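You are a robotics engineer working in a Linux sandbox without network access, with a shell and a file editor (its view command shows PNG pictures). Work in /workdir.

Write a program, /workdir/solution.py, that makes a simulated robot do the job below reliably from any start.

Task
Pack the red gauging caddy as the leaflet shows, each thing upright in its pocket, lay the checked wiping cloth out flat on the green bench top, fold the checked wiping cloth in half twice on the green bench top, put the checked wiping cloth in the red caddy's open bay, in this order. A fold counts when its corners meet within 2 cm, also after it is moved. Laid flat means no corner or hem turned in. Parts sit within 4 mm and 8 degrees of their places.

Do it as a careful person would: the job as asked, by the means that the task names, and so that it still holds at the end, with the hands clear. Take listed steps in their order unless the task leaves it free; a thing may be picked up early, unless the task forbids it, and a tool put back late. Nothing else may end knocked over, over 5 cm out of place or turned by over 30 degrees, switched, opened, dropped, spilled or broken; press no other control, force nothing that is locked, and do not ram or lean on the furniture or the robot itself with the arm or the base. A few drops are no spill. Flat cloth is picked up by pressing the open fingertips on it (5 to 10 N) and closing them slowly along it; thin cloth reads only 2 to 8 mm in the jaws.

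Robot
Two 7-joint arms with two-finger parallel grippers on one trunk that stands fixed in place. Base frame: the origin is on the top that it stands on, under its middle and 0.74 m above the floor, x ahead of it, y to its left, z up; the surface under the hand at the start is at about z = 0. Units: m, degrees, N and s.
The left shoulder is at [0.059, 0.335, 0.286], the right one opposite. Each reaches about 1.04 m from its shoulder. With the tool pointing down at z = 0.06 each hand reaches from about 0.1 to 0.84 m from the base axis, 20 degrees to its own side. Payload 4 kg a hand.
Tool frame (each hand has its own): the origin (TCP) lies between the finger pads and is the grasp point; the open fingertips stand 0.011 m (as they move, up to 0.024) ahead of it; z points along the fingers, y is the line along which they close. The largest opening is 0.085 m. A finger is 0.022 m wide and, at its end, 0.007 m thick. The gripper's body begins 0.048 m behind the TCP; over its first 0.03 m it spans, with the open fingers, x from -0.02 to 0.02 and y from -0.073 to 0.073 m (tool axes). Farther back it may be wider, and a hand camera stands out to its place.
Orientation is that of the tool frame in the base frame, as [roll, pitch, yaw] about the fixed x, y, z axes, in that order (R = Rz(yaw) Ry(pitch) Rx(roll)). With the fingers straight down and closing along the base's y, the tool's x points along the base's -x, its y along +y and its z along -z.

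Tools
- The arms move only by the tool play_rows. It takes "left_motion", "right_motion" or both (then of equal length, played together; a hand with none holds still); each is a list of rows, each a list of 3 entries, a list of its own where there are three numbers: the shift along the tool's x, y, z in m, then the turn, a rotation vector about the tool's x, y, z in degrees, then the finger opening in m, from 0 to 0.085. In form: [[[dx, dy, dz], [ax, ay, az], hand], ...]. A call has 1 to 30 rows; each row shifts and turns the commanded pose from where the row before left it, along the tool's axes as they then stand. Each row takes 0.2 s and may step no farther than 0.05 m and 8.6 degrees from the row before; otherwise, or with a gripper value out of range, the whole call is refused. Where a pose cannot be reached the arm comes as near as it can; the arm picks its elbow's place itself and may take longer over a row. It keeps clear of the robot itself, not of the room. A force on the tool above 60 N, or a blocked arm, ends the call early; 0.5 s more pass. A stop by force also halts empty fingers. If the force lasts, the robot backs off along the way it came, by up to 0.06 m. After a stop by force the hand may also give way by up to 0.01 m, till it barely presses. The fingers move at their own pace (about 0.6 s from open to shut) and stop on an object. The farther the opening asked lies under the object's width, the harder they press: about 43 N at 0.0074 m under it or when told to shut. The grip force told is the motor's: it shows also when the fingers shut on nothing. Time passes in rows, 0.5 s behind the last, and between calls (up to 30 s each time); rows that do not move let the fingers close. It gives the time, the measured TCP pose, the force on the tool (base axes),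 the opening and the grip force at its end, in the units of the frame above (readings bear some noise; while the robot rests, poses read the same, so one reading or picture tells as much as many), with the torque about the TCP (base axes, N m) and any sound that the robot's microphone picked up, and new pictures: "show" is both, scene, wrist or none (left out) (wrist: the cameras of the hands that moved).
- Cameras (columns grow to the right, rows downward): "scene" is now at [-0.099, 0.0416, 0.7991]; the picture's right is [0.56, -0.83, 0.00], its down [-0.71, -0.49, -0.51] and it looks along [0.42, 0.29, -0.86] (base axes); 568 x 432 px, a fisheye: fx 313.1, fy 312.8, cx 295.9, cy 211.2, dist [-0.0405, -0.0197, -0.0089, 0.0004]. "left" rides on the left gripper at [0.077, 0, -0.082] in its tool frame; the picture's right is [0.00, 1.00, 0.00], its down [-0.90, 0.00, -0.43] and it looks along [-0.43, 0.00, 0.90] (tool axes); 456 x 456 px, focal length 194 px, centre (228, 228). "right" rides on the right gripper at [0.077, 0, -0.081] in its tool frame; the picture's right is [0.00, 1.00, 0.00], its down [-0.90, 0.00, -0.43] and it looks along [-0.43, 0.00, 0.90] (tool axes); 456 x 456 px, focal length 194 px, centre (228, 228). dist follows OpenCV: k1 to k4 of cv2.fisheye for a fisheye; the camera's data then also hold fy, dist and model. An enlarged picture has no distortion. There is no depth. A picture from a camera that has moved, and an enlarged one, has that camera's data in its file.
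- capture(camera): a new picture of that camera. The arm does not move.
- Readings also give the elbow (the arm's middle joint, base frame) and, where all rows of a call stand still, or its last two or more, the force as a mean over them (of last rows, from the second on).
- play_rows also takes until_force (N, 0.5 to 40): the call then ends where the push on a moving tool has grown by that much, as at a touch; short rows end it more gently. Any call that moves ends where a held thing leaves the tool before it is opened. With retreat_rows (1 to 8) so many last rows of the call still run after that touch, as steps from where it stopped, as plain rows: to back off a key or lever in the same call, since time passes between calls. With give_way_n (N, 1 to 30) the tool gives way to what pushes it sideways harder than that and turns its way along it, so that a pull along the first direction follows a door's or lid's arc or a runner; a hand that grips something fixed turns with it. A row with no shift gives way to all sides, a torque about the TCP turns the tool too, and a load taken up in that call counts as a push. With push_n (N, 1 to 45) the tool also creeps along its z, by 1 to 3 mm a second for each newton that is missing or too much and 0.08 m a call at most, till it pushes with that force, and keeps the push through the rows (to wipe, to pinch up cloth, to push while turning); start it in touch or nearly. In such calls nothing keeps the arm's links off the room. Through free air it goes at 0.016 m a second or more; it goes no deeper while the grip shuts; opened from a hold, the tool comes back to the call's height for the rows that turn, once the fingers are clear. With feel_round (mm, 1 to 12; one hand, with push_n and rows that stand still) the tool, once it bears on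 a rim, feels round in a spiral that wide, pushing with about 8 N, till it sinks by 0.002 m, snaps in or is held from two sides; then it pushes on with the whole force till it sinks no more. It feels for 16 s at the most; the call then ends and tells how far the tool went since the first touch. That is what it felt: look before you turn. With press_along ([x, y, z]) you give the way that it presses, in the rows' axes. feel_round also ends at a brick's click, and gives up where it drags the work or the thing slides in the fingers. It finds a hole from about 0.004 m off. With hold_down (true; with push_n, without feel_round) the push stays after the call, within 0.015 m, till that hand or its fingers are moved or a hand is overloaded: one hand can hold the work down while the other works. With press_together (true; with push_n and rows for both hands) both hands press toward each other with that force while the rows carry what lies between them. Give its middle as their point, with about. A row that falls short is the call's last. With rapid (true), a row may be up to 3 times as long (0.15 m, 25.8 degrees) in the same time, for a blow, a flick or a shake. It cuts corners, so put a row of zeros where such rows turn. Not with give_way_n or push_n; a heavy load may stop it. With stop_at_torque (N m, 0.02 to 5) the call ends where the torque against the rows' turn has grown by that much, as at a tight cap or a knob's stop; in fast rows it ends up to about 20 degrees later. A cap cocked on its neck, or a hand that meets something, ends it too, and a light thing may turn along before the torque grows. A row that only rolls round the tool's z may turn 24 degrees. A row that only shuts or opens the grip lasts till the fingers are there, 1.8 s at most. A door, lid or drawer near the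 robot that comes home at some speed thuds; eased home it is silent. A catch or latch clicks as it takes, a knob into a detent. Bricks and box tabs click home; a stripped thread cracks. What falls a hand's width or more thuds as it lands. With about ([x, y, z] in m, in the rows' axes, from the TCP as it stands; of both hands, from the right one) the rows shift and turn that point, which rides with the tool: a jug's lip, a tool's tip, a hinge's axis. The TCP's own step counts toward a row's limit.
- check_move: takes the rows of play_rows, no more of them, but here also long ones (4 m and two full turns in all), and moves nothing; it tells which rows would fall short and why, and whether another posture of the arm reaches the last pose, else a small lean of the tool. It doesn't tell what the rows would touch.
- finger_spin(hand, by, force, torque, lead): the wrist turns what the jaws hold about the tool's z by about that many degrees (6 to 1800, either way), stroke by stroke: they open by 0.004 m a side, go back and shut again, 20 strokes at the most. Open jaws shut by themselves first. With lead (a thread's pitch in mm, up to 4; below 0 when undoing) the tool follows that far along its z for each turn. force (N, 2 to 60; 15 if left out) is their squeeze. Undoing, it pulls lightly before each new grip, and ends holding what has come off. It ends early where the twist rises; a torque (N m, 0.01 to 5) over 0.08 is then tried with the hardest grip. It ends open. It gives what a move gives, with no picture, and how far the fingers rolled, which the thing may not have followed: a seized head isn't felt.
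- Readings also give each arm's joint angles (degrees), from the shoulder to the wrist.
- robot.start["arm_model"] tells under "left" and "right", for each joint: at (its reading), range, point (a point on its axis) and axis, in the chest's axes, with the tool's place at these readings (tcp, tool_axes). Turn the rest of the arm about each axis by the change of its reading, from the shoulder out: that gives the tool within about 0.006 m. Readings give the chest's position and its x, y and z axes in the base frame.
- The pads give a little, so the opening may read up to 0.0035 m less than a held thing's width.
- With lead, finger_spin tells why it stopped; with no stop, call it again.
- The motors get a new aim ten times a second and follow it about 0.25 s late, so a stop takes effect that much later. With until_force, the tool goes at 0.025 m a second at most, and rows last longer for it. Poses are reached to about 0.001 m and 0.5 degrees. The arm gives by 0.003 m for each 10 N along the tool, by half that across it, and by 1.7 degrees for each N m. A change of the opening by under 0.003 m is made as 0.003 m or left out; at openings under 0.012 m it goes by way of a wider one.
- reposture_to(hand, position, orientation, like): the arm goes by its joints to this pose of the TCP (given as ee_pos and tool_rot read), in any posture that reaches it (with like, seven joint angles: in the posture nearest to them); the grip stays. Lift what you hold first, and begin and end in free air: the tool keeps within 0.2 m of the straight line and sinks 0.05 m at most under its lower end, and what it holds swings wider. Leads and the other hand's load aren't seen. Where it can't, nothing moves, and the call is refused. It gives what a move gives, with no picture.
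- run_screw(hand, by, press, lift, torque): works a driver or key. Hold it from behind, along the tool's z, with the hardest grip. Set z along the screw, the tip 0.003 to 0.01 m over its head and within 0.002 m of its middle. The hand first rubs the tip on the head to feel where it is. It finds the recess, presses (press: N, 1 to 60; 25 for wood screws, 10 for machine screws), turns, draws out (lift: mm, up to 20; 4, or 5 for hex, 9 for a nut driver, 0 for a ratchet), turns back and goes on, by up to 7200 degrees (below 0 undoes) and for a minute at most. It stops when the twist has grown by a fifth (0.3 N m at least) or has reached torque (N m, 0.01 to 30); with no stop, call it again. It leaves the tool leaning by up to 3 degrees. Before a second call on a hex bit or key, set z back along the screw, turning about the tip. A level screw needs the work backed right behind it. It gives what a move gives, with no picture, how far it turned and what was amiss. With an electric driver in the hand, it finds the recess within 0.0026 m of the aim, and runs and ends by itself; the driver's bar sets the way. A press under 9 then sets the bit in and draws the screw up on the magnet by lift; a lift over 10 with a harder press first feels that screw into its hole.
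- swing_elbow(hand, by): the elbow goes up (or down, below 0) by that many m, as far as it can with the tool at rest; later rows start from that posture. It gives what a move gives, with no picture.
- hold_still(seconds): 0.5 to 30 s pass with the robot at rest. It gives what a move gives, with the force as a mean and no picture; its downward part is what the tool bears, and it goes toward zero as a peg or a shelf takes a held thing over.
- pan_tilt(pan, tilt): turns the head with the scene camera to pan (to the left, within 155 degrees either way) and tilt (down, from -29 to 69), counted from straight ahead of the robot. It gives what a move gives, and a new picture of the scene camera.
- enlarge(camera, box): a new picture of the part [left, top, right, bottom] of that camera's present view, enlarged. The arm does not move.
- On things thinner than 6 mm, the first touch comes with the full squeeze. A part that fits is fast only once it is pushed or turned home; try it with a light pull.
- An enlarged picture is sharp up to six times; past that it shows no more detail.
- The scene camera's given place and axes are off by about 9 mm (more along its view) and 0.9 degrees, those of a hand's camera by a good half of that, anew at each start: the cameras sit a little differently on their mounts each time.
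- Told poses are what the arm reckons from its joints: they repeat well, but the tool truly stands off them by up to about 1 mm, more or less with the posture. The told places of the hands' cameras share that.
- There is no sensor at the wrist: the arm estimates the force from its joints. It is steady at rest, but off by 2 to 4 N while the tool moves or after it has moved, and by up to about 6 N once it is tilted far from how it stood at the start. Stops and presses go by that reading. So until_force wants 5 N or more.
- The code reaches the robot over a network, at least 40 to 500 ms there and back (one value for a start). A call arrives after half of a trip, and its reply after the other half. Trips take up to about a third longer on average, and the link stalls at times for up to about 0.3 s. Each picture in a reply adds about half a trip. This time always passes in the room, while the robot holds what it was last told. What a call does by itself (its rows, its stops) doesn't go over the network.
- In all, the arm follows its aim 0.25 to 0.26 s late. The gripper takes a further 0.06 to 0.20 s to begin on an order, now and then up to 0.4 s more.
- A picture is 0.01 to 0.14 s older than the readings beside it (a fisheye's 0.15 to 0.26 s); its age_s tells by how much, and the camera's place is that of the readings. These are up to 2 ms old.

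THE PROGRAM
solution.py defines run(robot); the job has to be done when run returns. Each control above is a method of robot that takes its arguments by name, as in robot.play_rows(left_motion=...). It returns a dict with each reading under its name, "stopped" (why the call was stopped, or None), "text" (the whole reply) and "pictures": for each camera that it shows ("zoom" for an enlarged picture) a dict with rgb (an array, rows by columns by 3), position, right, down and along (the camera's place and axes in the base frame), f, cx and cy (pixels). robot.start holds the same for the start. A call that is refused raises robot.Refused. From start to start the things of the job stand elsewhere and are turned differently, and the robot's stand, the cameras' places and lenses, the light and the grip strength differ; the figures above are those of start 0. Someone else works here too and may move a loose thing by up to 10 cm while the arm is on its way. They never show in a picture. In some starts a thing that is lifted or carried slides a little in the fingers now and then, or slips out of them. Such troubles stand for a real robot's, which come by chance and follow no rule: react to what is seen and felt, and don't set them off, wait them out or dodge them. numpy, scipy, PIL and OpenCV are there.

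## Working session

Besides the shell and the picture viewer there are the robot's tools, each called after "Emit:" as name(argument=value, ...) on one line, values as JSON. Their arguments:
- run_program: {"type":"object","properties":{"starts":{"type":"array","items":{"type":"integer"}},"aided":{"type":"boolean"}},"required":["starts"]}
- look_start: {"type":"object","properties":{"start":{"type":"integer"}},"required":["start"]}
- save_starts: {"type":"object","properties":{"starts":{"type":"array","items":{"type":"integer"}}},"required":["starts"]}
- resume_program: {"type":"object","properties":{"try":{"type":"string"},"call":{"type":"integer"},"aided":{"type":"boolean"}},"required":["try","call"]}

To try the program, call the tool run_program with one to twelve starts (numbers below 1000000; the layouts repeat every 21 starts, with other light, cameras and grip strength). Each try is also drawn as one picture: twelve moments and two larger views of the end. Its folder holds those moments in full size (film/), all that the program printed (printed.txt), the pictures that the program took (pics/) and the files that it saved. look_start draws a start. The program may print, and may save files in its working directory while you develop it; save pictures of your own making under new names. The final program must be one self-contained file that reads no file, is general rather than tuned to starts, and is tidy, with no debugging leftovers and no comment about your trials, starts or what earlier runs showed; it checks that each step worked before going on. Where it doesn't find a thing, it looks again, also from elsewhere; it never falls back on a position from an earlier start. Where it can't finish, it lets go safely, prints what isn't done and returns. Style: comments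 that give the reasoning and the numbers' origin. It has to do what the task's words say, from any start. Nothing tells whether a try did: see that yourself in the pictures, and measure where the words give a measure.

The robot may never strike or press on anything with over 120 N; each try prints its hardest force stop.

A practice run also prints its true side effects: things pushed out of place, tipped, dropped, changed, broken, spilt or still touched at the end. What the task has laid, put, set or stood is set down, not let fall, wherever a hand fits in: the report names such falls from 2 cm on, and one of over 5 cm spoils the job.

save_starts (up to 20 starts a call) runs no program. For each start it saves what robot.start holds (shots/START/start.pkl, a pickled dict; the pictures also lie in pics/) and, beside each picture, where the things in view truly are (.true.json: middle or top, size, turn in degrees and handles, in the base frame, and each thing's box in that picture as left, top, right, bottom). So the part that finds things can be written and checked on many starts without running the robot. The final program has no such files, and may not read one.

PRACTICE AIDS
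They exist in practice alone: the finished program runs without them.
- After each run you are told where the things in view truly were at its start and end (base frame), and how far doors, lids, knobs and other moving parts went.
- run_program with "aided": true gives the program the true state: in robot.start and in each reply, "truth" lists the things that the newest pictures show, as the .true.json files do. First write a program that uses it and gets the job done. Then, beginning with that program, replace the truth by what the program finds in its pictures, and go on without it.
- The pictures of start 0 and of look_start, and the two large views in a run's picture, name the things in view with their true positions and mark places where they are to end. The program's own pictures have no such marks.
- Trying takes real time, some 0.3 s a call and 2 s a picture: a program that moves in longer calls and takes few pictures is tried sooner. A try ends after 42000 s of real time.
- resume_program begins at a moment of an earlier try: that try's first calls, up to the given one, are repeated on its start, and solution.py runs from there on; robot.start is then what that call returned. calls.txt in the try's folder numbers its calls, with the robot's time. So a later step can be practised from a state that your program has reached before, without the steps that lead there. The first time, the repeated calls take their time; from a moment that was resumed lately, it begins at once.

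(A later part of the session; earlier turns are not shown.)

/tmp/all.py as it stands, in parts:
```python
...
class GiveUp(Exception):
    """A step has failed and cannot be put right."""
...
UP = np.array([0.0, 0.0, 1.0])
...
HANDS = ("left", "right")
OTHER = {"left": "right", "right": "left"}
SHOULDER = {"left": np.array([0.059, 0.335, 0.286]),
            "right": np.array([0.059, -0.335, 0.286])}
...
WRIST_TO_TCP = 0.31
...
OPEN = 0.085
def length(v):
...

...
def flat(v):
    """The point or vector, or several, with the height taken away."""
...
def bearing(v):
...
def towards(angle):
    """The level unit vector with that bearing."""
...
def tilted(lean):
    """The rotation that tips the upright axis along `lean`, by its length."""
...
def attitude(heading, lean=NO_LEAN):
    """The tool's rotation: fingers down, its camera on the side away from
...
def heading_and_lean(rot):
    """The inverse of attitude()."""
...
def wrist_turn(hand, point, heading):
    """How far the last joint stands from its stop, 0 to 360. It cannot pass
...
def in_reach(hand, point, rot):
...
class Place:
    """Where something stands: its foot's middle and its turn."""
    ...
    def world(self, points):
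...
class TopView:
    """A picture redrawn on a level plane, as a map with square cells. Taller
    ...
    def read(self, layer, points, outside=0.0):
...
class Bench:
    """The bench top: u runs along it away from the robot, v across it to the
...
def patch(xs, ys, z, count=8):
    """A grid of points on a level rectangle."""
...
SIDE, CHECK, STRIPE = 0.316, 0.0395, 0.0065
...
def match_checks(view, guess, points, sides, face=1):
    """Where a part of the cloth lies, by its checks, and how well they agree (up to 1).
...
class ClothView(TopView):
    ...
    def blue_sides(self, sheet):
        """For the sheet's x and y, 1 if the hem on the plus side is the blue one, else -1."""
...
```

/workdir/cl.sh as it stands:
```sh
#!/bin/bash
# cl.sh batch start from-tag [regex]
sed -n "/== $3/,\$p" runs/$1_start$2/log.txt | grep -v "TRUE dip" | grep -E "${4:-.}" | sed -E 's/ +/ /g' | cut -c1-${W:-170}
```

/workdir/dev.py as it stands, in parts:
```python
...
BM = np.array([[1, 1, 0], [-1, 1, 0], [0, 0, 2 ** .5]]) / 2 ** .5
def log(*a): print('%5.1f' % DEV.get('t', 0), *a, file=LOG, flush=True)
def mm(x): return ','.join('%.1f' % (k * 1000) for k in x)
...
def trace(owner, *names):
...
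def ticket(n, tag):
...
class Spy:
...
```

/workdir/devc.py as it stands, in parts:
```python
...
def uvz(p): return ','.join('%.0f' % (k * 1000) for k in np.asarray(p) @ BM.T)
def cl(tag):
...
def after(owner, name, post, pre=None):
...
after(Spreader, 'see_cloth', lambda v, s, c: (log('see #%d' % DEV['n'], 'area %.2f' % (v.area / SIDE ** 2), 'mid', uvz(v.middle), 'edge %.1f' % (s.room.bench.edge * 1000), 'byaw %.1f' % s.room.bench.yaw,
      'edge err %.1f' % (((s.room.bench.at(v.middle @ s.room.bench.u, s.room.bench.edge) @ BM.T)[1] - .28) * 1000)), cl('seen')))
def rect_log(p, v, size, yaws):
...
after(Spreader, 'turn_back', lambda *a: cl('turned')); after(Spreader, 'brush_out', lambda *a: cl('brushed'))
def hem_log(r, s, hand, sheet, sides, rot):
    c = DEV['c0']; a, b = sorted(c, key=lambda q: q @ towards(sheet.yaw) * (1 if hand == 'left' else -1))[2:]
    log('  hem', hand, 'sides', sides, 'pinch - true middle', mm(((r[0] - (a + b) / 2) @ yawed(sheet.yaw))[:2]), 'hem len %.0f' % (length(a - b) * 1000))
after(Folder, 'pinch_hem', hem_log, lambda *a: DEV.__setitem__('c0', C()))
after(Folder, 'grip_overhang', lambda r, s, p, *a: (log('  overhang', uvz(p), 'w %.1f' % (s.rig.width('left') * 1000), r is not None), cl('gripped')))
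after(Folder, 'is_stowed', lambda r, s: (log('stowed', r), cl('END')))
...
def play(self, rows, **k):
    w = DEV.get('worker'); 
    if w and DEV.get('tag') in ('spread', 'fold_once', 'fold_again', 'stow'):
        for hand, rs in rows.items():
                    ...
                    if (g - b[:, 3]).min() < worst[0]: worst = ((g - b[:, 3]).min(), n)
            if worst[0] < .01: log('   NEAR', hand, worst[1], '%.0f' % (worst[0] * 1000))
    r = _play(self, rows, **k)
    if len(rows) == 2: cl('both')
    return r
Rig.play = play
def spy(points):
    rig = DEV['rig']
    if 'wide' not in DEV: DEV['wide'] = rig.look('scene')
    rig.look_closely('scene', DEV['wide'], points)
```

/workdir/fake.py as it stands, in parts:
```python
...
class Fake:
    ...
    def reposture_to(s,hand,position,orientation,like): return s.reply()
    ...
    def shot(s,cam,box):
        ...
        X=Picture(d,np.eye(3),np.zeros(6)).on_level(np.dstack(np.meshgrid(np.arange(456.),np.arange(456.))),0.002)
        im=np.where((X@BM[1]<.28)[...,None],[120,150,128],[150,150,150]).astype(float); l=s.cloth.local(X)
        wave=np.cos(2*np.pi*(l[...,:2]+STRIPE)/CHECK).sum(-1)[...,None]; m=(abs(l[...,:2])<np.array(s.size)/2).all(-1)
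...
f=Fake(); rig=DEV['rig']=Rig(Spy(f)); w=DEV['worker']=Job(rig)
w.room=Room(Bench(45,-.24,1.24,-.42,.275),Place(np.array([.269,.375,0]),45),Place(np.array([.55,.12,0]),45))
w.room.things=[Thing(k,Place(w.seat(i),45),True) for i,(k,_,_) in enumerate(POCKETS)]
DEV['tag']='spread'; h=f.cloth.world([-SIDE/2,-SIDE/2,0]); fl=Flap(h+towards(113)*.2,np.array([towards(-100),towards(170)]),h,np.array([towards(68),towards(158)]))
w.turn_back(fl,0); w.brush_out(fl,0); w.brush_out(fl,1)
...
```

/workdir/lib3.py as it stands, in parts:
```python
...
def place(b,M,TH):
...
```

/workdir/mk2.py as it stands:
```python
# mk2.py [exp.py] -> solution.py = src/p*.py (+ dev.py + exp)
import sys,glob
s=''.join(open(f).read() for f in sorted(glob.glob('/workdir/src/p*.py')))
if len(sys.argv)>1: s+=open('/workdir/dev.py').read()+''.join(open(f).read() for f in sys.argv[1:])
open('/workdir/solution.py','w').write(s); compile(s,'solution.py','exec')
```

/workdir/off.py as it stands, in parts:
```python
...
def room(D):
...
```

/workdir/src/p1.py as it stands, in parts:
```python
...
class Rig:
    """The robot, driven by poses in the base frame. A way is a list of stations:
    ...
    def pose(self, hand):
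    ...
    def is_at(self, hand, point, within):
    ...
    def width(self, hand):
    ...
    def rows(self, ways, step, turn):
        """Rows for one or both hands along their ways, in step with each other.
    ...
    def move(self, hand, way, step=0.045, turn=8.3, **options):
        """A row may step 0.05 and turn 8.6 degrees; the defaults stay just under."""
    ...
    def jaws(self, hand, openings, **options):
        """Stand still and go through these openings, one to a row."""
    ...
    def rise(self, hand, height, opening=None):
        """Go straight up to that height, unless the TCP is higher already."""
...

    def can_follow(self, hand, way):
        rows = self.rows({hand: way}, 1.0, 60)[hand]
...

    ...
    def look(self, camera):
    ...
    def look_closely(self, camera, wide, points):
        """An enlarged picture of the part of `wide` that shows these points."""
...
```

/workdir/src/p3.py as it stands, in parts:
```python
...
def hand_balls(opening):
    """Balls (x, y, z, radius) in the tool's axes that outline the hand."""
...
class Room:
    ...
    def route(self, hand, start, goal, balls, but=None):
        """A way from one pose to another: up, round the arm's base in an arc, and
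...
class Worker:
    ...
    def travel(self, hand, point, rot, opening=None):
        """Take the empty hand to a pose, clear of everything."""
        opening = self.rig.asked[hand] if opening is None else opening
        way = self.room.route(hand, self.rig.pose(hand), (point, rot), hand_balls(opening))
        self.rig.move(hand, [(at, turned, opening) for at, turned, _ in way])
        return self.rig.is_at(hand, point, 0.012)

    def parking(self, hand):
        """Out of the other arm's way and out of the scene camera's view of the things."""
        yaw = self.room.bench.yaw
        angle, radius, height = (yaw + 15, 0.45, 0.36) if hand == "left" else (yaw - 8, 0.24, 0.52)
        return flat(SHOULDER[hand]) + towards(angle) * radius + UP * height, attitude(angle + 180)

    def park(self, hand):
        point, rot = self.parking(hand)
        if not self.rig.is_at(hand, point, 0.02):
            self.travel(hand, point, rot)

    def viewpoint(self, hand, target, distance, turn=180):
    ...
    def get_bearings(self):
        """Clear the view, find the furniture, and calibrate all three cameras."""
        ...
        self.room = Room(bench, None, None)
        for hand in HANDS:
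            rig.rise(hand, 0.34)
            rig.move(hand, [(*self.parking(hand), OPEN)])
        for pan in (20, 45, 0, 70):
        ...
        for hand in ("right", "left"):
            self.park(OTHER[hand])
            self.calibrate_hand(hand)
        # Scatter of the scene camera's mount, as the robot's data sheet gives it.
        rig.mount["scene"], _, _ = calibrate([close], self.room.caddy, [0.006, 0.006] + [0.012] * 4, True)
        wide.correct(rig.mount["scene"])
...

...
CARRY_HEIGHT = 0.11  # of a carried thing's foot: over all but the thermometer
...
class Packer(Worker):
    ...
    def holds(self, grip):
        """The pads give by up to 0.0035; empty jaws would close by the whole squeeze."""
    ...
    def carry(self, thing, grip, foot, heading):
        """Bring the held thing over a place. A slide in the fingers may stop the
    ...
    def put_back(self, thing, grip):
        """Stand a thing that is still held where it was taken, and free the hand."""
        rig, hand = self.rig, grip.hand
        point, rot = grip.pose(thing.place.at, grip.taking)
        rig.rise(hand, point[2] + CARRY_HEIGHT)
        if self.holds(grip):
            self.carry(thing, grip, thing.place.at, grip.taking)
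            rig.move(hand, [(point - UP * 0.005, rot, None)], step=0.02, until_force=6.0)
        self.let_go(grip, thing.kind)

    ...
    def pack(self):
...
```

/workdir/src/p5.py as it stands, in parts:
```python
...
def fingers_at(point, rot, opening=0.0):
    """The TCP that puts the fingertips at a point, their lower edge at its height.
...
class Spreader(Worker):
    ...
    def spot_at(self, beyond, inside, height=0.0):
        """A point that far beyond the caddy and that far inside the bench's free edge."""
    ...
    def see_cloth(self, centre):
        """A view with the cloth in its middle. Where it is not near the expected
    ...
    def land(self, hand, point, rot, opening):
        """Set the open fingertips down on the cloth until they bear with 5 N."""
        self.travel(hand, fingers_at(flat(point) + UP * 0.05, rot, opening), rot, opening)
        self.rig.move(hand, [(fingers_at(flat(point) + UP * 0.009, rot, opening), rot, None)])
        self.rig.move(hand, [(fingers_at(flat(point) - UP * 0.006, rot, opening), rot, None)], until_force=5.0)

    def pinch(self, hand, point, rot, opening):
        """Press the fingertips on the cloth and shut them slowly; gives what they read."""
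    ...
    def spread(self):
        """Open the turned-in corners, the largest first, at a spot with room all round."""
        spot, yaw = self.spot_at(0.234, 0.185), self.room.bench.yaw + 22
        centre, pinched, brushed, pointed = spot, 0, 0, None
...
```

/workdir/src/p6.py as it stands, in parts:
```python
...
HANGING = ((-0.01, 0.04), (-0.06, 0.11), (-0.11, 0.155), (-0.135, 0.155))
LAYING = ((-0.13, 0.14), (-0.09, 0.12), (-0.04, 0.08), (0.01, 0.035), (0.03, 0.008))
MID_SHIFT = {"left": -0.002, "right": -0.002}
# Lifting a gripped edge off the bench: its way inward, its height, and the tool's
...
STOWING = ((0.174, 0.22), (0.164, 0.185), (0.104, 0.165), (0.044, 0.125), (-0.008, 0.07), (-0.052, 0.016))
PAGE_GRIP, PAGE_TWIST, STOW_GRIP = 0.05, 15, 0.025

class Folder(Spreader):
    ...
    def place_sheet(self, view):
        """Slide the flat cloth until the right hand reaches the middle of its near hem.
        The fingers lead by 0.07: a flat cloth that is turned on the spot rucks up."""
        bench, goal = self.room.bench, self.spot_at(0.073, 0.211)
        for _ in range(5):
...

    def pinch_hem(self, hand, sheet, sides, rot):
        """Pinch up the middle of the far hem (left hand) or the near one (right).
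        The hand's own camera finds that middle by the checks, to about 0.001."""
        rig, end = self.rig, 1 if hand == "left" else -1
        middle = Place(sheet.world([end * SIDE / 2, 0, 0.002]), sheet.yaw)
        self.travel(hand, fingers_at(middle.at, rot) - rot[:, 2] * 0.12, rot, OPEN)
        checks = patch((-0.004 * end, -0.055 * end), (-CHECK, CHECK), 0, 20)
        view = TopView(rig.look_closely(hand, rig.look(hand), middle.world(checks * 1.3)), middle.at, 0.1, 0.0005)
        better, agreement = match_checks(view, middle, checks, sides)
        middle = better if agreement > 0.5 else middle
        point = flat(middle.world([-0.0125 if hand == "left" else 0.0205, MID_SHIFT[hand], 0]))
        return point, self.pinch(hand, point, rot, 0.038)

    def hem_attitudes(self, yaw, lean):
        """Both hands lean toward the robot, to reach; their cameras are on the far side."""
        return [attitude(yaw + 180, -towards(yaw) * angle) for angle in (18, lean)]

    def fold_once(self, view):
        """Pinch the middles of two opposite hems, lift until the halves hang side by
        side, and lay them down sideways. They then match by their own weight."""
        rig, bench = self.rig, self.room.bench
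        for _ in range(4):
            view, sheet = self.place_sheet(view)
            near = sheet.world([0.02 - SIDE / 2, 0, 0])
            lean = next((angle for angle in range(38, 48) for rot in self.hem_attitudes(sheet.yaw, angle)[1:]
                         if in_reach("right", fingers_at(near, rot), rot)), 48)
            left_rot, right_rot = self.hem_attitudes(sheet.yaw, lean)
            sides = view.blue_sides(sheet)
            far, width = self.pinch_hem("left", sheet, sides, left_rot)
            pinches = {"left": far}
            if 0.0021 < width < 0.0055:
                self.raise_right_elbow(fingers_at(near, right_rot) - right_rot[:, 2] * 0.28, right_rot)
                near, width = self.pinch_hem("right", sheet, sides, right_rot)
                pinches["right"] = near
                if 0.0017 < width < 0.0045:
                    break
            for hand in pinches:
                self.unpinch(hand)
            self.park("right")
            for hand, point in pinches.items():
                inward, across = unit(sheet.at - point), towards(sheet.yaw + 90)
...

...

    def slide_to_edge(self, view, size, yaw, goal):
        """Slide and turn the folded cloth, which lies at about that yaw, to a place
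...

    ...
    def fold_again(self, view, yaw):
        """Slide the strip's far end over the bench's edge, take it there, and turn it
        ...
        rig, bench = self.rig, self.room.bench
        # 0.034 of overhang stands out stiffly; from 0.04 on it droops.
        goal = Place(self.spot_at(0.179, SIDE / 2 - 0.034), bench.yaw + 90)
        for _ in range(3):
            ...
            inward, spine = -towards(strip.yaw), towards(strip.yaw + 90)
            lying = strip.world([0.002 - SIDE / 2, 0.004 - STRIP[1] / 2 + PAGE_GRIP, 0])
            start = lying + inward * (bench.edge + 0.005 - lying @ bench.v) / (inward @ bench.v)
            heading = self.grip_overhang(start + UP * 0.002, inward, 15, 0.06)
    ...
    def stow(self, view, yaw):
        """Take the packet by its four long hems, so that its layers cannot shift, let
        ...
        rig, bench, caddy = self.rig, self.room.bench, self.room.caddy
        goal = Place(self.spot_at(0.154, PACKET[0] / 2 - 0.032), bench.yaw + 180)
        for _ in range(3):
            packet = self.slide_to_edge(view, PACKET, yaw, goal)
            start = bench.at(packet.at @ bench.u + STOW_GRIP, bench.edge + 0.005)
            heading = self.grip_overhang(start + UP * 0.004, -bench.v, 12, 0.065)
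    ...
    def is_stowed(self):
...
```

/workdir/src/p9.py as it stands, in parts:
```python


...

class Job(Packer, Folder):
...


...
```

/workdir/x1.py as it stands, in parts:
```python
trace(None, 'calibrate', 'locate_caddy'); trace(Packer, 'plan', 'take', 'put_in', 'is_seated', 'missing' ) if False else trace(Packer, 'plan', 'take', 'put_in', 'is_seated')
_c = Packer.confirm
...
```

```bash
cd /workdir; cat e17.py | cut -c1-260; grep -n "def mountain\|def M1\|def fold" lib*.py
```

```text
def land(b,h,p,R,w):
    p=flat(p); b.go(h,[(at_tip(p+Z*0.04,R,w),R,w),(at_tip(p+Z*0.009,R,w),R,w)])
    b.go(h,[(at_tip(p-Z*0.006,R,w),R,w)],until_force=5.0); return b.pose(h)[0][2]-at_tip(p,R,w)[2]
def mountain1(b,w,shift):
    C=corners(b.last); m,th=square(C); e=dirn(th); d=np.cross(Z,e)
    far=flat(C[0]+C[3])/2; near=flat(C[1]+C[2])/2; near=near-d*np.clip(np.linalg.norm(flat(C[0]-C[3]))-np.linalg.norm(flat(C[1]-C[2])),0,0.006)/2
    log('  mids',mm([(far-m)@e,(far-m)@d,(near-m)@e,(near-m)@d]),'hems %.0f %.0f'%(np.linalg.norm(flat(C[0]-C[3]))*1000,np.linalg.norm(flat(C[1]-C[2]))*1000))
    th=az(far-near); e=dirn(th); d=np.cross(Z,e)
    pl,pr=far-e*0.014-d*shift,near+e*0.016-d*shift; span=np.linalg.norm(pl-pr)-0.002
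    def hands(p,th,z,lean):
        e=dirn(th); RL,RR=ori(th+180,-e*18),ori(th+180,-e*lean); return (at_tip(p+e*span+Z*z,RL),RL),(at_tip(p+Z*z,RR),RR)
    lean=next(a for a in range(38,60) if wdist('right',*hands(pr,th,0,a)[1])<0.703)
    (_,RL),(_,RR)=hands(pr,th,0,lean); log('  M1 pr',mm(pr@BM.T),'lean',lean); need(lean<49,'reach')
    zl=land(b,'left',pl,RL,w)
    b.go('right',[(at_tip(pr-d*0.05-e*0.04+Z*0.16,RR),RR,w),(at_tip(pr-e*0.01+Z*0.08,RR),RR,w)]); zr=land(b,'right',pr,RR,w)
    log('  landed %.1f %.1f'%(zl*1000,zr*1000),mm((b.pose('left')[0]-at_tip(pl,RL,w))@BM.T),mm((b.pose('right')[0]-at_tip(pr,RR,w))@BM.T),b.last['left_ft_force'],b.last['right_ft_force'])
    rows=[[[0,0,0],[0,0,0],float(x)] for x in [w,w]+list(np.arange(w-0.009,0.011,-0.009))+[0,0]]
    r=b.last=b.r.play_rows(left_motion=rows,right_motion=rows); b.g={'left':0,'right':0}
    log('  nips %.1f %.1f'%(r['left_grip_width']*1000,r['right_grip_width']*1000),r['left_ft_force'],r['right_ft_force'],r['stopped'])
    b.r.enlarge(camera='left',box=[168,200,288,320]); b.r.enlarge(camera='right',box=[168,200,288,320])
    need(min(r['left_grip_width'],r['right_grip_width'])>0.0013,'pinch')
    p1=uv(0.64,0.066); th1=55; d1=dirn(th1+90)
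    def both(path,g=0.0,**k):
        W=[hands(pr+(p1-pr)*f+d1*s,th+(th1-th)*f,z,lean+(42-lean)*f) for s,z,f in path]; go2(b,[(*x[0],g) for x in W],[(*x[1],g) for x in W],**k)
    both([(-0.01,0.04,0),(-0.06,0.11,.5),(-0.11,0.155,1),(-0.135,0.155,1)]); absl(b,'hang')
    both([(-0.13,0.14,1),(-0.09,0.12,1),(-0.04,0.08,1),(0.01,0.035,1),(0.03,0.008,1)],step=0.012); offs(b,'M0',[(2,1),(3,0)],-d1)
    both([(0.03,0.008,1)]*4+[(0.03,0.06,1)],0.04); offs(b,'M1',[(2,1),(3,0)],-d1)
    RR=b.pose('right')[1]; b.go('right',[(at_tip(p1-d1*0.02-e*0.05+Z*0.17,RR),RR,0)]); b.go('right',[(uv(0.30,-0.08,0.22),b.Rspy,0)]); b.cam=b.r.capture(camera='right')['pictures']['right']
    C=corners(b.last); need(np.linalg.norm(C[0]-C[3])<0.05 and np.linalg.norm(C[1]-C[2])<0.05,'fold 1')
def tipat2(p,psi,lean): R=ori(psi,lean); return (p-R[:,2]*0.024,R,0)
def stow9(b,e,d,off,diag,over=0.032):
    C=corners(b.last); need(np.linalg.norm(C[:,None]-C[None],axis=2).max()<0.07,'fold 2'); m=flat(C.mean(0))+d*0.080-e*0.078
    turn=wrap(az(V)-az(-d)); a=turn+np.clip(turn,-3,3); u0=0.71
    M=uv(u0,EDGE+over-0.08); slide2(b,m,e,[(uv(u0,0.15),a),(M,a)],z0=0.05); spread(b,'slid'); absl(b,'slid'); top(b,'over')
    uc=corners(b.last).mean(0)@U; ug=uc-0.079+off
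    t=uv(ug,EDGE+0.005,0.004); psi=faces(b,t,-V,12,w=0.065,pics=False); spread(b,'held')
    b.go('left',[tipat2(flat(t)-V*x+Z*z,psi,V*(90-min(p,90))) for x,z,p in RISE[2]+[(0.115,0.16,90),(0.10,0.22,90)]],step=0.015); spread(b,'hang')
    ue=0.455+off
    b.go('left',[tipat2(uv(0.60,0.29,0.225),psi,Z*0),tipat2(uv(ue+diag,0.32,0.22),psi,Z*0),tipat2(uv(ue+diag,0.31,0.185),psi,Z*0)],step=0.025); spread(b,'over'); spy(b,uv(ue-0.04,.29,.10),80)
    P=[(uv(ue+diag*f,v),z) for v,z,f in[(.25,.165,.9),(.19,.125,.6),(.13,.07,.3),(.08,.016,0)]]; W=[tipat2(p+Z*z,psi,near_lean(p,z+0.024)) for p,z in P]
    b.go('left',W[:2],step=0.015); spread(b,'wall'); spy(b,uv(ue-0.04,.22,.07),80); b.go('left',W[2:],step=0.012); spread(b,'down'); spy(b,uv(ue-0.04,.15,.03),110)
    p,R=b.pose('left'); q=p+Z*0.003+V*0.016; b.go('left',[(p+V*0.007,R,0.018),(q,R,0.036),(q,R,0.036),(q,R,0.036),(q+Z*0.03,R,0.036),(q+Z*0.08,R,0.036)],step=0.012)
    spread(b,'BAY'); absl(b,'BAY'); log('outline',[mm(np.array(c)@BM.T) for c in cloth(b.last)['corners']])
    top(b,'bay',uv(0.50,0.146),0.22)
def pre(b,kind,h,w,shift):
    watch(b); b.Rspy=b.pose('right')[1]; top(b,'start')
    C=corners(b.last); m,th=square(C,(1,3)); err=45+20-th
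    slide2(b,m,flat(C[3]-C[1]),[(uv(0.79,0.095),err+np.clip(err*0.4,-6,6))]); top(b,'slid')
    flapA(b,0.65,0.03,0.006)
    for i in range(3):
        C=corners(b.last); m,th=square(C,(1,3))
        if sq(m,th)[0]@V>EDGE+0.015: slide2(b,m-V*0.04,U,[(uv(0.79,0.09)-V*0.04,0)]); top(b,'back')
        err=plough(b,0,kind if i==0 else 1,h if i==0 else 0.0055); top(b,'stroked')
        if err<0.025 and corners(b.last)[0,2]<0.02: break
    tow(b,1,0.025); top(b,'towed')
    place(b,uv(0.645,0.072)); need(cloth(b.last)['lies_open']>0.9,'not flat'); top(b,'flat')
    R=ori(235,-dirn(55)*40); b.last=b.r.reposture_to(hand='right',position=uv(0.45,0.02,0.22).tolist(),orientation=Rot.from_matrix(R).as_euler('xyz',degrees=True).tolist(),like=[65,40,25,85,-30,35,13]); log('POST',b.last['right_joint angles'])
    mountain1(b,w,shift)
def run(robot):
    global L
    L=0.316
    b=Bot(robot); v=ticket(12,'e17'); w=[0.040,0.045][v%2]; shift=[-0.002,0.002,0.0][(v//2)%3]; off=[0.035,0.048][v//6]; diag=[0,-0.035,-0.035,0][v%4]; a=[0.05,0.06][(v//3)%2]
    log('VAR w',w,'shift',shift,'a',a,'off',off,'diag',diag)
    try:
        pre(b,0,0.008,w,shift); top(b,'strip')
        turn_strip(b,uv(0.735,EDGE+0.034-0.158),135); top(b,'edge')
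        e,d=fold2(b,1,a,15,aim=-0.002,side=0.003); top(b,'f2'); stow9(b,e,d,off,diag)
    except Abort: pass
lib1.py:84:def fold1(b,kind,a1,h1,a2,h2):
lib1.py:91:def fold2(b,kind,a,ins,w,h,aim):
lib2.py:33:def fold1(b,a1,s1,h1,a2,h2,both):
lib2.py:48:def fold2(b,a,ins,w,h,aim):
lib3.py:49:def mountain1(b,w,lean,kind):
lib3.py:61:def mountain2(b,w,a,kind):
lib5.py:10:def mountain1(b,w,lean,drift):
lib6.py:25:def mountain1(b,w,lean):
lib6.py:60:def fold2(b,k,h=0.92,p1=120,aim=0.0,a=0.083):
lib6.py:122:def mountain1(b,w):
lib6.py:139:def fold2(b,k,a,twist,h=0.92,p1=120,aim=-0.005,side=0.006):
```

```bash
cd /workdir; for s in 69 76; do W=220 ./cl.sh 028 $s fold_once | grep -v "#.*stopped\|F \[" | head -14; done; grep -n "def at_tip" -A3 lib*.py; grep -E "mids|M1 pr|flat" runs/025_start4[5-9]/log.txt | cut -c1-200; ls runs/028_start76/*right*.png | tail -3
```

```text
363.8 == fold_once
363.8 sheet 757,91,0 yaw 14.2 true in sheet 160,150 -153,160 -153,-158 161,-154
363.8 fills True 8.4,3.9,0.1,3.3 beyond 2.0
372.6 slide 807,140,0 [('833,165,0', 0)]
375.4 see #225 area 0.97 mid 779,109,0 edge 289.1 byaw 45.0 edge err 9.1
375.4 CL seen 897,301,4 593,231,1 670,-76,11 972,-1,1 open 1.0 top 0.011
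375.4 sheet 779,112,0 yaw 14.0 true in sheet 160,154 -152,160 -152,-156 160,-156
375.4 fills True 0.6,6.1,0.3,2.5 beyond 1.4
391.9 pinch left 922,145,0 w 4.3
391.9 hem left sides [1 1] pinch - true middle -13.4,-2.0 hem len 310
410.5 pinch right 650,82,0 w 4.3
410.5 hem right sides [1 1] pinch - true middle 8.8,-1.5 hem len 319
414.1 CL both PAIRS 2-1 -7,-23 3-0 -8,-40 len 311 957,-1,16 651,-61,7 648,-85,9 955,-42,21 open 0.13 top 0.17
419.3 CL both PAIRS 2-1 -4,-17 3-0 -4,-10 len 318 950,30,1 635,-17,1 634,-35,10 948,20,3 open 0.5 top 0.031
349.9 == fold_once
349.9 sheet 759,90,0 yaw 16.6 true in sheet 161,153 -154,162 -154,-157 160,-153
349.9 fills True 5.4,3.5,0.4,4.4 beyond 1.8
358.2 slide 798,148,0 [('820,180,0', 0)]
360.5 see #228 area 0.96 mid 777,114,0 edge 287.9 byaw 45.0 edge err 7.9
360.5 CL seen 890,311,-2 587,232,1 672,-73,10 973,14,1 open 0.99 top 0.01
360.5 sheet 777,119,0 yaw 16.2 true in sheet 162,153 -151,162 -154,-155 159,-155
360.5 fills True 0.7,7.6,0.1,2.2 beyond 1.6
375.9 pinch left 918,156,0 w 2.7
375.9 hem left sides [1 1] pinch - true middle -14.9,-2.8 hem len 308
397.4 pinch right 648,84,0 w 2.4
397.4 hem right sides [1 1] pinch - true middle 7.6,-1.1 hem len 319
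400.9 CL both PAIRS 2-1 1,-44 3-0 -1,-42 len 309 955,3,15 650,-52,6 659,-95,9 961,-39,27 open 0.13 top 0.171
406.6 CL both PAIRS 2-1 -3,-12 3-0 0,-6 len 318 950,43,1 639,-15,1 638,-27,9 951,37,3 open 0.51 top 0.026
lib3.py:16:def at_tip(t,R,w=0.0):
lib3.py-17-    """TCP that puts the lowest edge of the fingertips at height t[2]"""
lib3.py-18-    return t-R[:,2]*tip(w)+Z*0.011*abs(R[2,0])
lib3.py-19-def nip(b,h,p,R,w,force=6,z0=0.04):
runs/025_start45/log.txt:  mids 156,-1,-156,1 hems 312 316
runs/025_start45/log.txt:  M1 pr 644,73,0 lean 39
runs/025_start46/log.txt:  mids 156,0,-156,0 hems 310 316
runs/025_start46/log.txt:  M1 pr 645,69,0 lean 38
runs/025_start47/log.txt:  mids 156,-1,-156,1 hems 311 315
runs/025_start47/log.txt:  M1 pr 646,75,0 lean 39
runs/025_start48/log.txt:  mids 156,-1,-156,1 hems 312 315
runs/025_start48/log.txt:  M1 pr 647,69,0 lean 41
runs/025_start49/log.txt:  mids 156,-1,-156,1 hems 311 317
runs/025_start49/log.txt:  M1 pr 643,76,0 lean 39
runs/028_start76/p085_rightZ.png
runs/028_start76/p239_right.png
runs/028_start76/p240_rightZ.png
```

```bash
cd /workdir; python - <<'E'
import re
def sub(f,a,b,n=1):
    s=open(f).read(); assert s.count(a)>=1,(f,a); open(f,'w').write(s.replace(a,b) if n==0 else s.replace(a,b,n))
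sub('src/p1.py','''    def can_follow(self, hand, way):''','''    def is_twisted(self, hand):
        """Rows let the elbow drift to one side, until a joint meets its stop."""
        return abs(self.last[hand + "_joint angles"][2]) > 40

    def untwist(self, hand, point, rot):
        """Go by the joints to a pose in free air, with the elbow straight over the
        line from shoulder to wrist. The two arms count their turns opposite ways."""
        sign = 1 if hand == "right" else -1
        swing = bearing(point - rot[:, 2] * WRIST_TO_TCP - SHOULDER[hand])
        roll = wrist_turn(hand, point, heading_and_lean(rot)[0]) - 180
        try:
            self.last = self.robot.reposture_to(
                hand=hand, position=point.tolist(), like=[sign * swing, 30, 0, 75, 0, 60, float(sign * roll)],
                orientation=Rotation.from_matrix(rot).as_euler("xyz", degrees=True).tolist())
        except self.robot.Refused:
            pass

    def can_follow(self, hand, way):''')
sub('src/p3.py','''        """Take the empty hand to a pose, clear of everything."""
        opening = self.rig.asked[hand] if opening is None else opening
        way = self.room.route(hand, self.rig.pose(hand), (point, rot), hand_balls(opening))
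        self.rig.move(hand, [(at, turned, opening) for at, turned, _ in way])
        return self.rig.is_at(hand, point, 0.012)

    def parking(self, hand):
        """Out of the other arm's way and out of the scene camera's view of the things."""
        yaw = self.room.bench.yaw
        angle, radius, height = (yaw + 15, 0.45, 0.36) if hand == "left" else (yaw - 8, 0.24, 0.52)
        return flat(SHOULDER[hand]) + towards(angle) * radius + UP * height, attitude(angle + 180)

    def park(self, hand):
        point, rot = self.parking(hand)
        if not self.rig.is_at(hand, point, 0.02):
            self.travel(hand, point, rot)
''','''        """Take the empty hand to a pose, clear of everything. Where the arm falls
        short, it starts once more from its parking place, untwisted."""
        rig = self.rig
        opening = rig.asked[hand] if opening is None else opening
        for again in (False, True):
            way = self.room.route(hand, rig.pose(hand), (point, rot), hand_balls(opening))
            if rig.move(hand, [(at, turned, opening) for at, turned, _ in way]) or again or rig.is_at(hand, point, 0.012):
                break
            # On that way the tool may sink by 0.05, and the leaflet is 0.265 high.
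            rig.rise(hand, 0.36)
            if rig.pose(hand)[0][2] > 0.32:
                rig.untwist(hand, *self.parking(hand))
        return rig.is_at(hand, point, 0.012)

    def parking(self, hand):
        """Out of the other arm's way and out of the scene camera's view of the things:
        the left hand beyond the bench's edge, the right one high along the wall."""
        angle, radius, height, lean = (15, 0.45, 0.36, 0) if hand == "left" else (0, 0.7, 0.72, 75)
        outward = towards(self.room.bench.yaw + angle)
        return (flat(SHOULDER[hand]) + outward * radius + UP * height,
                attitude(bearing(-outward), -outward * lean))

    def park(self, hand):
        point, rot = self.parking(hand)
        if (self.rig.is_at(hand, point, 0.02) or self.travel(hand, point, rot)) and self.rig.is_twisted(hand):
            self.rig.untwist(hand, point, rot)
''')
sub('src/p3.py','''            self.park(OTHER[hand])
            for thing, grip in options:''','''            self.park(OTHER[hand])
            if self.rig.is_twisted(hand):
                self.park(hand)
            for thing, grip in options:''')
sub('src/p3.py','''        """Stand a thing that is still held where it was taken, and free the hand."""
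        rig, hand = self.rig, grip.hand
        point, rot = grip.pose(thing.place.at, grip.taking)
        rig.rise(hand, point[2] + CARRY_HEIGHT)
        if self.holds(grip):
            self.carry(thing, grip, thing.place.at, grip.taking)
            rig.move(hand, [(point - UP * 0.005, rot, None)], step=0.02, until_force=6.0)
''','''        """Stand a thing that is still held where it was taken, or as near as the arm
        gets, and free the hand."""
        rig, hand = self.rig, grip.hand
        level = grip.pose(thing.place.at, grip.taking)[0][2]
        if self.holds(grip):
            rig.rise(hand, level + CARRY_HEIGHT)
            self.carry(thing, grip, thing.place.at, grip.taking)
        if self.holds(grip):
            rig.move(hand, [(flat(rig.pose(hand)[0]) + UP * (level - 0.005), None, None)], step=0.02, until_force=6.0)
''')
# cloth
sub('src/p5.py','''        self.travel(hand, fingers_at(flat(point) + UP * 0.05, rot, opening), rot, opening)
''','''        if not self.travel(hand, fingers_at(flat(point) + UP * 0.05, rot, opening), rot, opening):
            raise GiveUp("the cloth is out of the %s hand's reach" % hand)
''')
sub('src/p5.py','spot, yaw = self.spot_at(0.234, 0.185)','spot, yaw = self.spot_at(0.234, 0.19)')
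s=open('src/p6.py').read()
a=s.index('    def pinch_hem('); b=s.index('    def slide_to_edge(')
s=s[:a]+'''    def pinch_hem(self, hand, sheet, sides, rot):
        """Pinch up the middle of the far hem (left hand) or the near one (right), and
        give that place, or None. The hand's camera finds it by the checks, to 0.001."""
        rig, end = self.rig, 1 if hand == "left" else -1
        middle = Place(sheet.world([end * SIDE / 2, 0, 0.002]), sheet.yaw)
        checks = patch((-0.004 * end, -0.055 * end), (-CHECK, CHECK), 0, 20)
        for _ in range(2):
            self.travel(hand, fingers_at(middle.at, rot) - rot[:, 2] * 0.12, rot, OPEN)
            view = TopView(rig.look_closely(hand, rig.look(hand), middle.world(checks * 1.3)), middle.at, 0.1, 0.0005)
            better, agreement = match_checks(view, middle, checks, sides)
            middle = better if agreement > 0.5 else middle
            point = flat(middle.world([-end * HEM_INSET[hand], MID_SHIFT[hand], 0]))
            if 0.0017 < self.pinch(hand, point, rot, 0.038) < 0.006:
                return point
            self.undo_pinch(hand)
        return None

    def undo_pinch(self, hand):
        """Opening while they press, the fingertips draw the ridge flat again."""
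        rot = self.rig.pose(hand)[1]
        self.rig.jaws(hand, np.arange(0.012, 0.05, 0.009), push_n=6, press_along=(rot.T @ -UP).tolist())
        self.rig.move(hand, [(self.rig.pose(hand)[0] + UP * 0.05, None, None)], step=0.015)

    def hem_attitudes(self, yaw, lean):
        """Both hands lean toward the robot, to reach; their cameras are on the far side."""
        return [attitude(yaw + 180, -towards(yaw) * angle) for angle in (18, lean)]

    def pinch_hems(self, view):
        """Both hands' pinches: their places, and how far the right hand leans."""
        for _ in range(3):
            view, sheet = self.place_sheet(view)
            near = sheet.world([0.016 - SIDE / 2, 0, 0])
            lean = next((angle for angle in range(38, 48) for rot in self.hem_attitudes(sheet.yaw, angle)[1:]
                         if in_reach("right", fingers_at(near, rot), rot)), 48)
            left_rot, right_rot = self.hem_attitudes(sheet.yaw, lean)
            sides = view.blue_sides(sheet)
            far = self.pinch_hem("left", sheet, sides, left_rot)
            if far is not None:
                near = self.pinch_hem("right", sheet, sides, right_rot)
                if near is not None:
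                    return far, near, lean
                self.undo_pinch("left")
                self.park("right")
            view = self.see_cloth(sheet.at)
        raise GiveUp("the cloth could not be pinched for its first fold")

    def fold_once(self, view):
        """Pinch the middles of two opposite hems, lift until the halves hang side by
        side, and lay them down sideways. They then match by their own weight."""
        rig, bench = self.rig, self.room.bench
        far, near, lean = self.pinch_hems(view)
        span, yaw = length(far - near) - 0.002, bearing(far - near)
        spot, spot_yaw = self.spot_at(0.08, 0.223), bench.yaw + 10

        def go(stations, step, opening=0.0):
            ways = {hand: [] for hand in HANDS}
            for (across, height, *rolled), share in stations:
                point = near + (spot - near) * share + towards(spot_yaw + 90) * across + UP * height
                heading = yaw + (spot_yaw - yaw) * share
                rots = self.hem_attitudes(heading, lean + (44 - lean) * share + 5 * sum(rolled))
                for hand, rot, out in zip(HANDS, rots, (span, 0)):
                    rot = tilted(towards(heading + 90) * ROLL[hand] * sum(rolled)) @ rot
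                    ways[hand].append((fingers_at(point + towards(heading) * out, rot), rot, opening))
            rig.play(rig.rows(ways, step, 8))

        go(zip(HANGING, (0, 0.5, 1, 1)), 0.02)
        for stations, step, opening in LAYING:
            go([(station, 1) for station in stations], step, opening)
        self.park("right")
        return self.see_cloth(Place(spot, spot_yaw).world([0.14, -0.035, 0])), spot_yaw

'''+s[b:]
s=s.replace('''LAYING = ((-0.13, 0.14), (-0.09, 0.12), (-0.04, 0.08), (0.01, 0.035), (0.03, 0.008))
''','''LAYING = ()
ROLL = {"left": 35, "right": 18}
HEM_INSET = {"left": 0.0125, "right": 0.0145}
''')
s=s.replace('self.spot_at(0.073, 0.211)','self.spot_at(0.073, 0.216)')
s=s.replace('''        # 0.034 of overhang stands out stiffly; from 0.04 on it droops.
        goal = Place(self.spot_at(0.179, SIDE / 2 - 0.034), bench.yaw + 90)''','''        # 0.025 of overhang stands out stiffly; from 0.03 on it droops.
        goal = Place(self.spot_at(0.179, SIDE / 2 - 0.025), bench.yaw + 90)''')
s=s.replace('strip.world([0.002 - SIDE / 2,','strip.world([0.005 - SIDE / 2,').replace('bench.edge + 0.005 - lying','bench.edge + 0.0005 - lying')
s=s.replace('PACKET[0] / 2 - 0.032','PACKET[0] / 2 - 0.023').replace('STOW_GRIP, bench.edge + 0.005)','STOW_GRIP, bench.edge + 0.0005)')
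s=s.replace('0.05, 15, 0.025','0.05, 15, 0.018')
open('src/p6.py','w').write(s)
sub('src/p9.py','''        self.park("right")
''','''        for hand in HANDS:
            self.park(hand)
''')
# dev
s=open('devc.py').read()
s=s.replace("- .28) * 1000)), cl('seen')))","- .289) * 1000)), cl('seen')))")
s=s.replace("""def hem_log(r, s, hand, sheet, sides, rot):
""","""def hem_log(r, s, hand, sheet, sides, rot):
    if r is None: return log('  hem', hand, 'FAILED')
    r = [r]
""").replace("'hem len %.0f' % (length(a - b) * 1000))","'hem len %.0f' % (length(a - b) * 1000), np.round(s.rig.last[hand + '_joint angles']))")
s=s.replace("(s.rig.width('left') * 1000), r is not None)","(s.rig.width('left') * 1000), r is not None, 'F', np.array(s.rig.last['left_ft_force']) @ BM.T, 'tip', uvz(s.rig.pose('left')[0] + s.rig.pose('left')[1][:, 2] * .024))")
s=s.replace("""    if len(rows) == 2: cl('both')
""","""    if len(rows) == 2:
        cl('both')
        for hand in rows:
            e = self.pose(hand)[0] - ends[hand]
            if length(e) > .003: log('   SHORT2', hand, mm(e), np.round(self.last[hand + '_joint angles']), r)
""").replace("""    w = DEV.get('worker'); 
""","""    w = DEV.get('worker'); ends = {}
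""").replace("""            if worst[0] < .01:""","""            ends[hand] = p
            if worst[0] < .01:""")
x=open('x1.py').read(); x=x[:x.index('def run(robot)')].replace("; trace(Packer, 'plan', 'take', 'put_in', 'is_seated', 'missing' ) if False else trace(","; trace(")
s+=x+'''after(Rig, 'untwist', lambda r, s, h, p, rot: log('   untwist', h, DEV['q'], '>', np.round(s.last[h + '_joint angles']), s.is_at(h, p, .01)), lambda s, h, *a: DEV.__setitem__('q', np.round(s.last[h + '_joint angles'])))
'''
open('devc.py','w').write(s)
E
cat > x2.py <<'E'
LONG = [(-.135, .143), (-.085, .133), (-.04, .11), (0, .07), (.03, .03), (.045, .008)]
def brush(h): return [([(.045, h)] * 4, .02, .04), ([(.09, h), (.09, .06)], .012, .04)]
def rolled_release(a): return [([(a, .016, 1)] * 4, .02, .04), ([(a + .015, .04, 1), (a, .05, 0)], .015, .04), ([(a - .012, .009), (a + .04, .009), (a + .04, .06)], .012, .04)]
def run(robot):
    global LAYING
    v = ticket(12, 'x2b')
    LAYING = [[(LONG, .012, 0)] + brush(.008),
              [(LONG, .012, 0)] + brush(.0055),
              [(LONG[:2] + [(-.04, .11, .4), (0, .07, .8), (.028, .033, 1), (.04, .016, 1)], .012, 0)] + rolled_release(.04),
              [(LONG[:-1] + [(.037, .018)], .012, 0), ([(.048, .016, 1)], .003, 0)] + rolled_release(.048)][v % 4]
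    log('VAR', v % 4)
    rig = DEV['rig'] = Rig(Spy(robot)); w = DEV['worker'] = Job(rig)
    try:
        w.get_bearings()
        try: w.pack(); log('PACKED')
        except GiveUp as e: log('GIVEUP', e)
        except Exception: log(traceback.format_exc())
        w.park('right'); w.park('left')
        view, yaw = w.fold_once(w.spread())
        w.stow(*w.fold_again(view, yaw)); w.is_stowed(); w.park('left'); log('DONE')
    except GiveUp as e: log('GIVEUP', e)
    except Exception: log(traceback.format_exc())
    log('real', time.time() - T0)
E
python mk2.py devc.py x2.py
python - <<'E'
s=open('/workdir/fake.py').read()
s=s.replace("X@BM[1]<.28","X@BM[1]<.289").replace("Bench(45,-.24,1.24,-.42,.275)","Bench(45,-.24,1.24,-.42,.285)")
s=s.replace("DEV['tag']='spread'; h=","""LAYING=[[(LONG,.012,0)]+brush(.008),[(LONG[:-1] + [(.037, .018)], .012, 0), ([(.048, .016, 1)], .003, 0)] + rolled_release(.048)][int(sys.argv[1])]; w.park('right')
DEV['tag']='spread'; h=""")
open('/workdir/fake.py','w').write(s)
E
python fake.py 0 | grep -E "REACH|NEAR|SHORT|Error|stowed|Trace" | head -20; echo; python fake.py 1 | grep -E "REACH|NEAR|SHORT|Error|stowed|Trace" | head -40
```

```text
 88.8    NEAR right caddy 9
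180.5 stowed (np.float32(0.0), np.float32(0.0))

 87.1    NEAR right caddy 8
 89.6    NEAR right caddy 3
 93.2    NEAR right caddy 9
185.9 stowed (np.float32(0.0), np.float32(0.0))
```

```bash
cd /workdir; sed -i 's/self.spot_at(0.08, 0.223)/self.spot_at(0.085, 0.225)/; s/+ 5 \* sum(rolled)/+ 3 * sum(rolled)/' src/p6.py; python mk2.py devc.py x2.py; python fake.py 0 | grep -E "REACH|NEAR|SHORT|Error|stowed|Trace" | head -20; echo; python fake.py 1 | grep -E "REACH|NEAR|SHORT|Error|stowed|Trace" | head -40; cat t5.py | head -30
```

```text
180.5 stowed (np.float32(0.0), np.float32(0.0))

REACH fold_once right 614,121,51 0.715 172
REACH fold_once right 612,129,63 0.718 171
 89.6    NEAR right caddy 8
185.7 stowed (np.float32(0.0), np.float32(0.0))
from vt import *
globals().update(load('p0','p1','p2','p3')); np.set_printoptions(precision=1,suppress=True,linewidth=200)
K={k.name:k for k,_,_ in POCKETS}; seen=set()
for d in sorted(glob.glob('shots/*'),key=lambda d:int(d[6:])):
    if int(d[6:])%21 in seen: continue
    seen.add(int(d[6:])%21)
    S=pickle.load(open(d+'/start.pkl','rb')); T=json.load(open(d+'/pics/000_scene.true.json'))['things']
    class R: start=dict(S)
    rig=Rig(R); w=Packer(rig); lf=[t for t in T if t['name']=='leaflet'][0]
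    w.room=Room(Bench(45,-.24,1.24,-.42,.28),Place(np.array([.269,.375,0]),45),Place(flat(lf['centre']),lf['yaw']+180)); w.room.holder=np.array([.117,-.018,0])
    w.room.things=[Thing(K[t['name']],Place(flat(t['centre'])+UP*t['foot_top_z'][0],t['yaw'])) for t in T if t['name'] in K]
    rig.last['right_ee_pos']=w.parking('right')[0]; out=[]; t0=time.time()
    for step in range(8):
        O=sorted([(t,g) for t in w.room.things if t.kind is POCKETS[step][0] and not t.packed for g in w.grips(t,step)],key=lambda o:-o[1].merit)
        if not O: out.append('NONE'); [w.room.things.remove(t) for t in w.room.things if t.kind is POCKETS[step][0] and not t.packed]; continue
        t,g=O[0]; P,rot=g.approach(t,g.taking); way=w.carrying(t,g,(P[-1]+UP*.11,rot),w.seat(step),g.putting)
        out.append('%s%d/%d/%.0f z%.0f'%(g.hand[0],g.tilt,g.width*1000,g.merit*1000,100*(max(p[2] for p,_,_ in way)-P[-1][2]))); t.place=Place(w.seat(step),45); t.packed=True
        rig.last[g.hand+'_ee_pos']=way[-1][0]; rig.last[OTHER[g.hand]+'_ee_pos']=w.parking(OTHER[g.hand])[0]
    print(d[6:],' | '.join(out),round(time.time()-t0,1))
```

```bash
cd /workdir; sed -i 's/(a + .015, .04, 1), (a, .05, 0)/(a + .012, .036, .8), (a, .05, 0)/' x2.py; python mk2.py devc.py x2.py
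```

```text
(no output)
```

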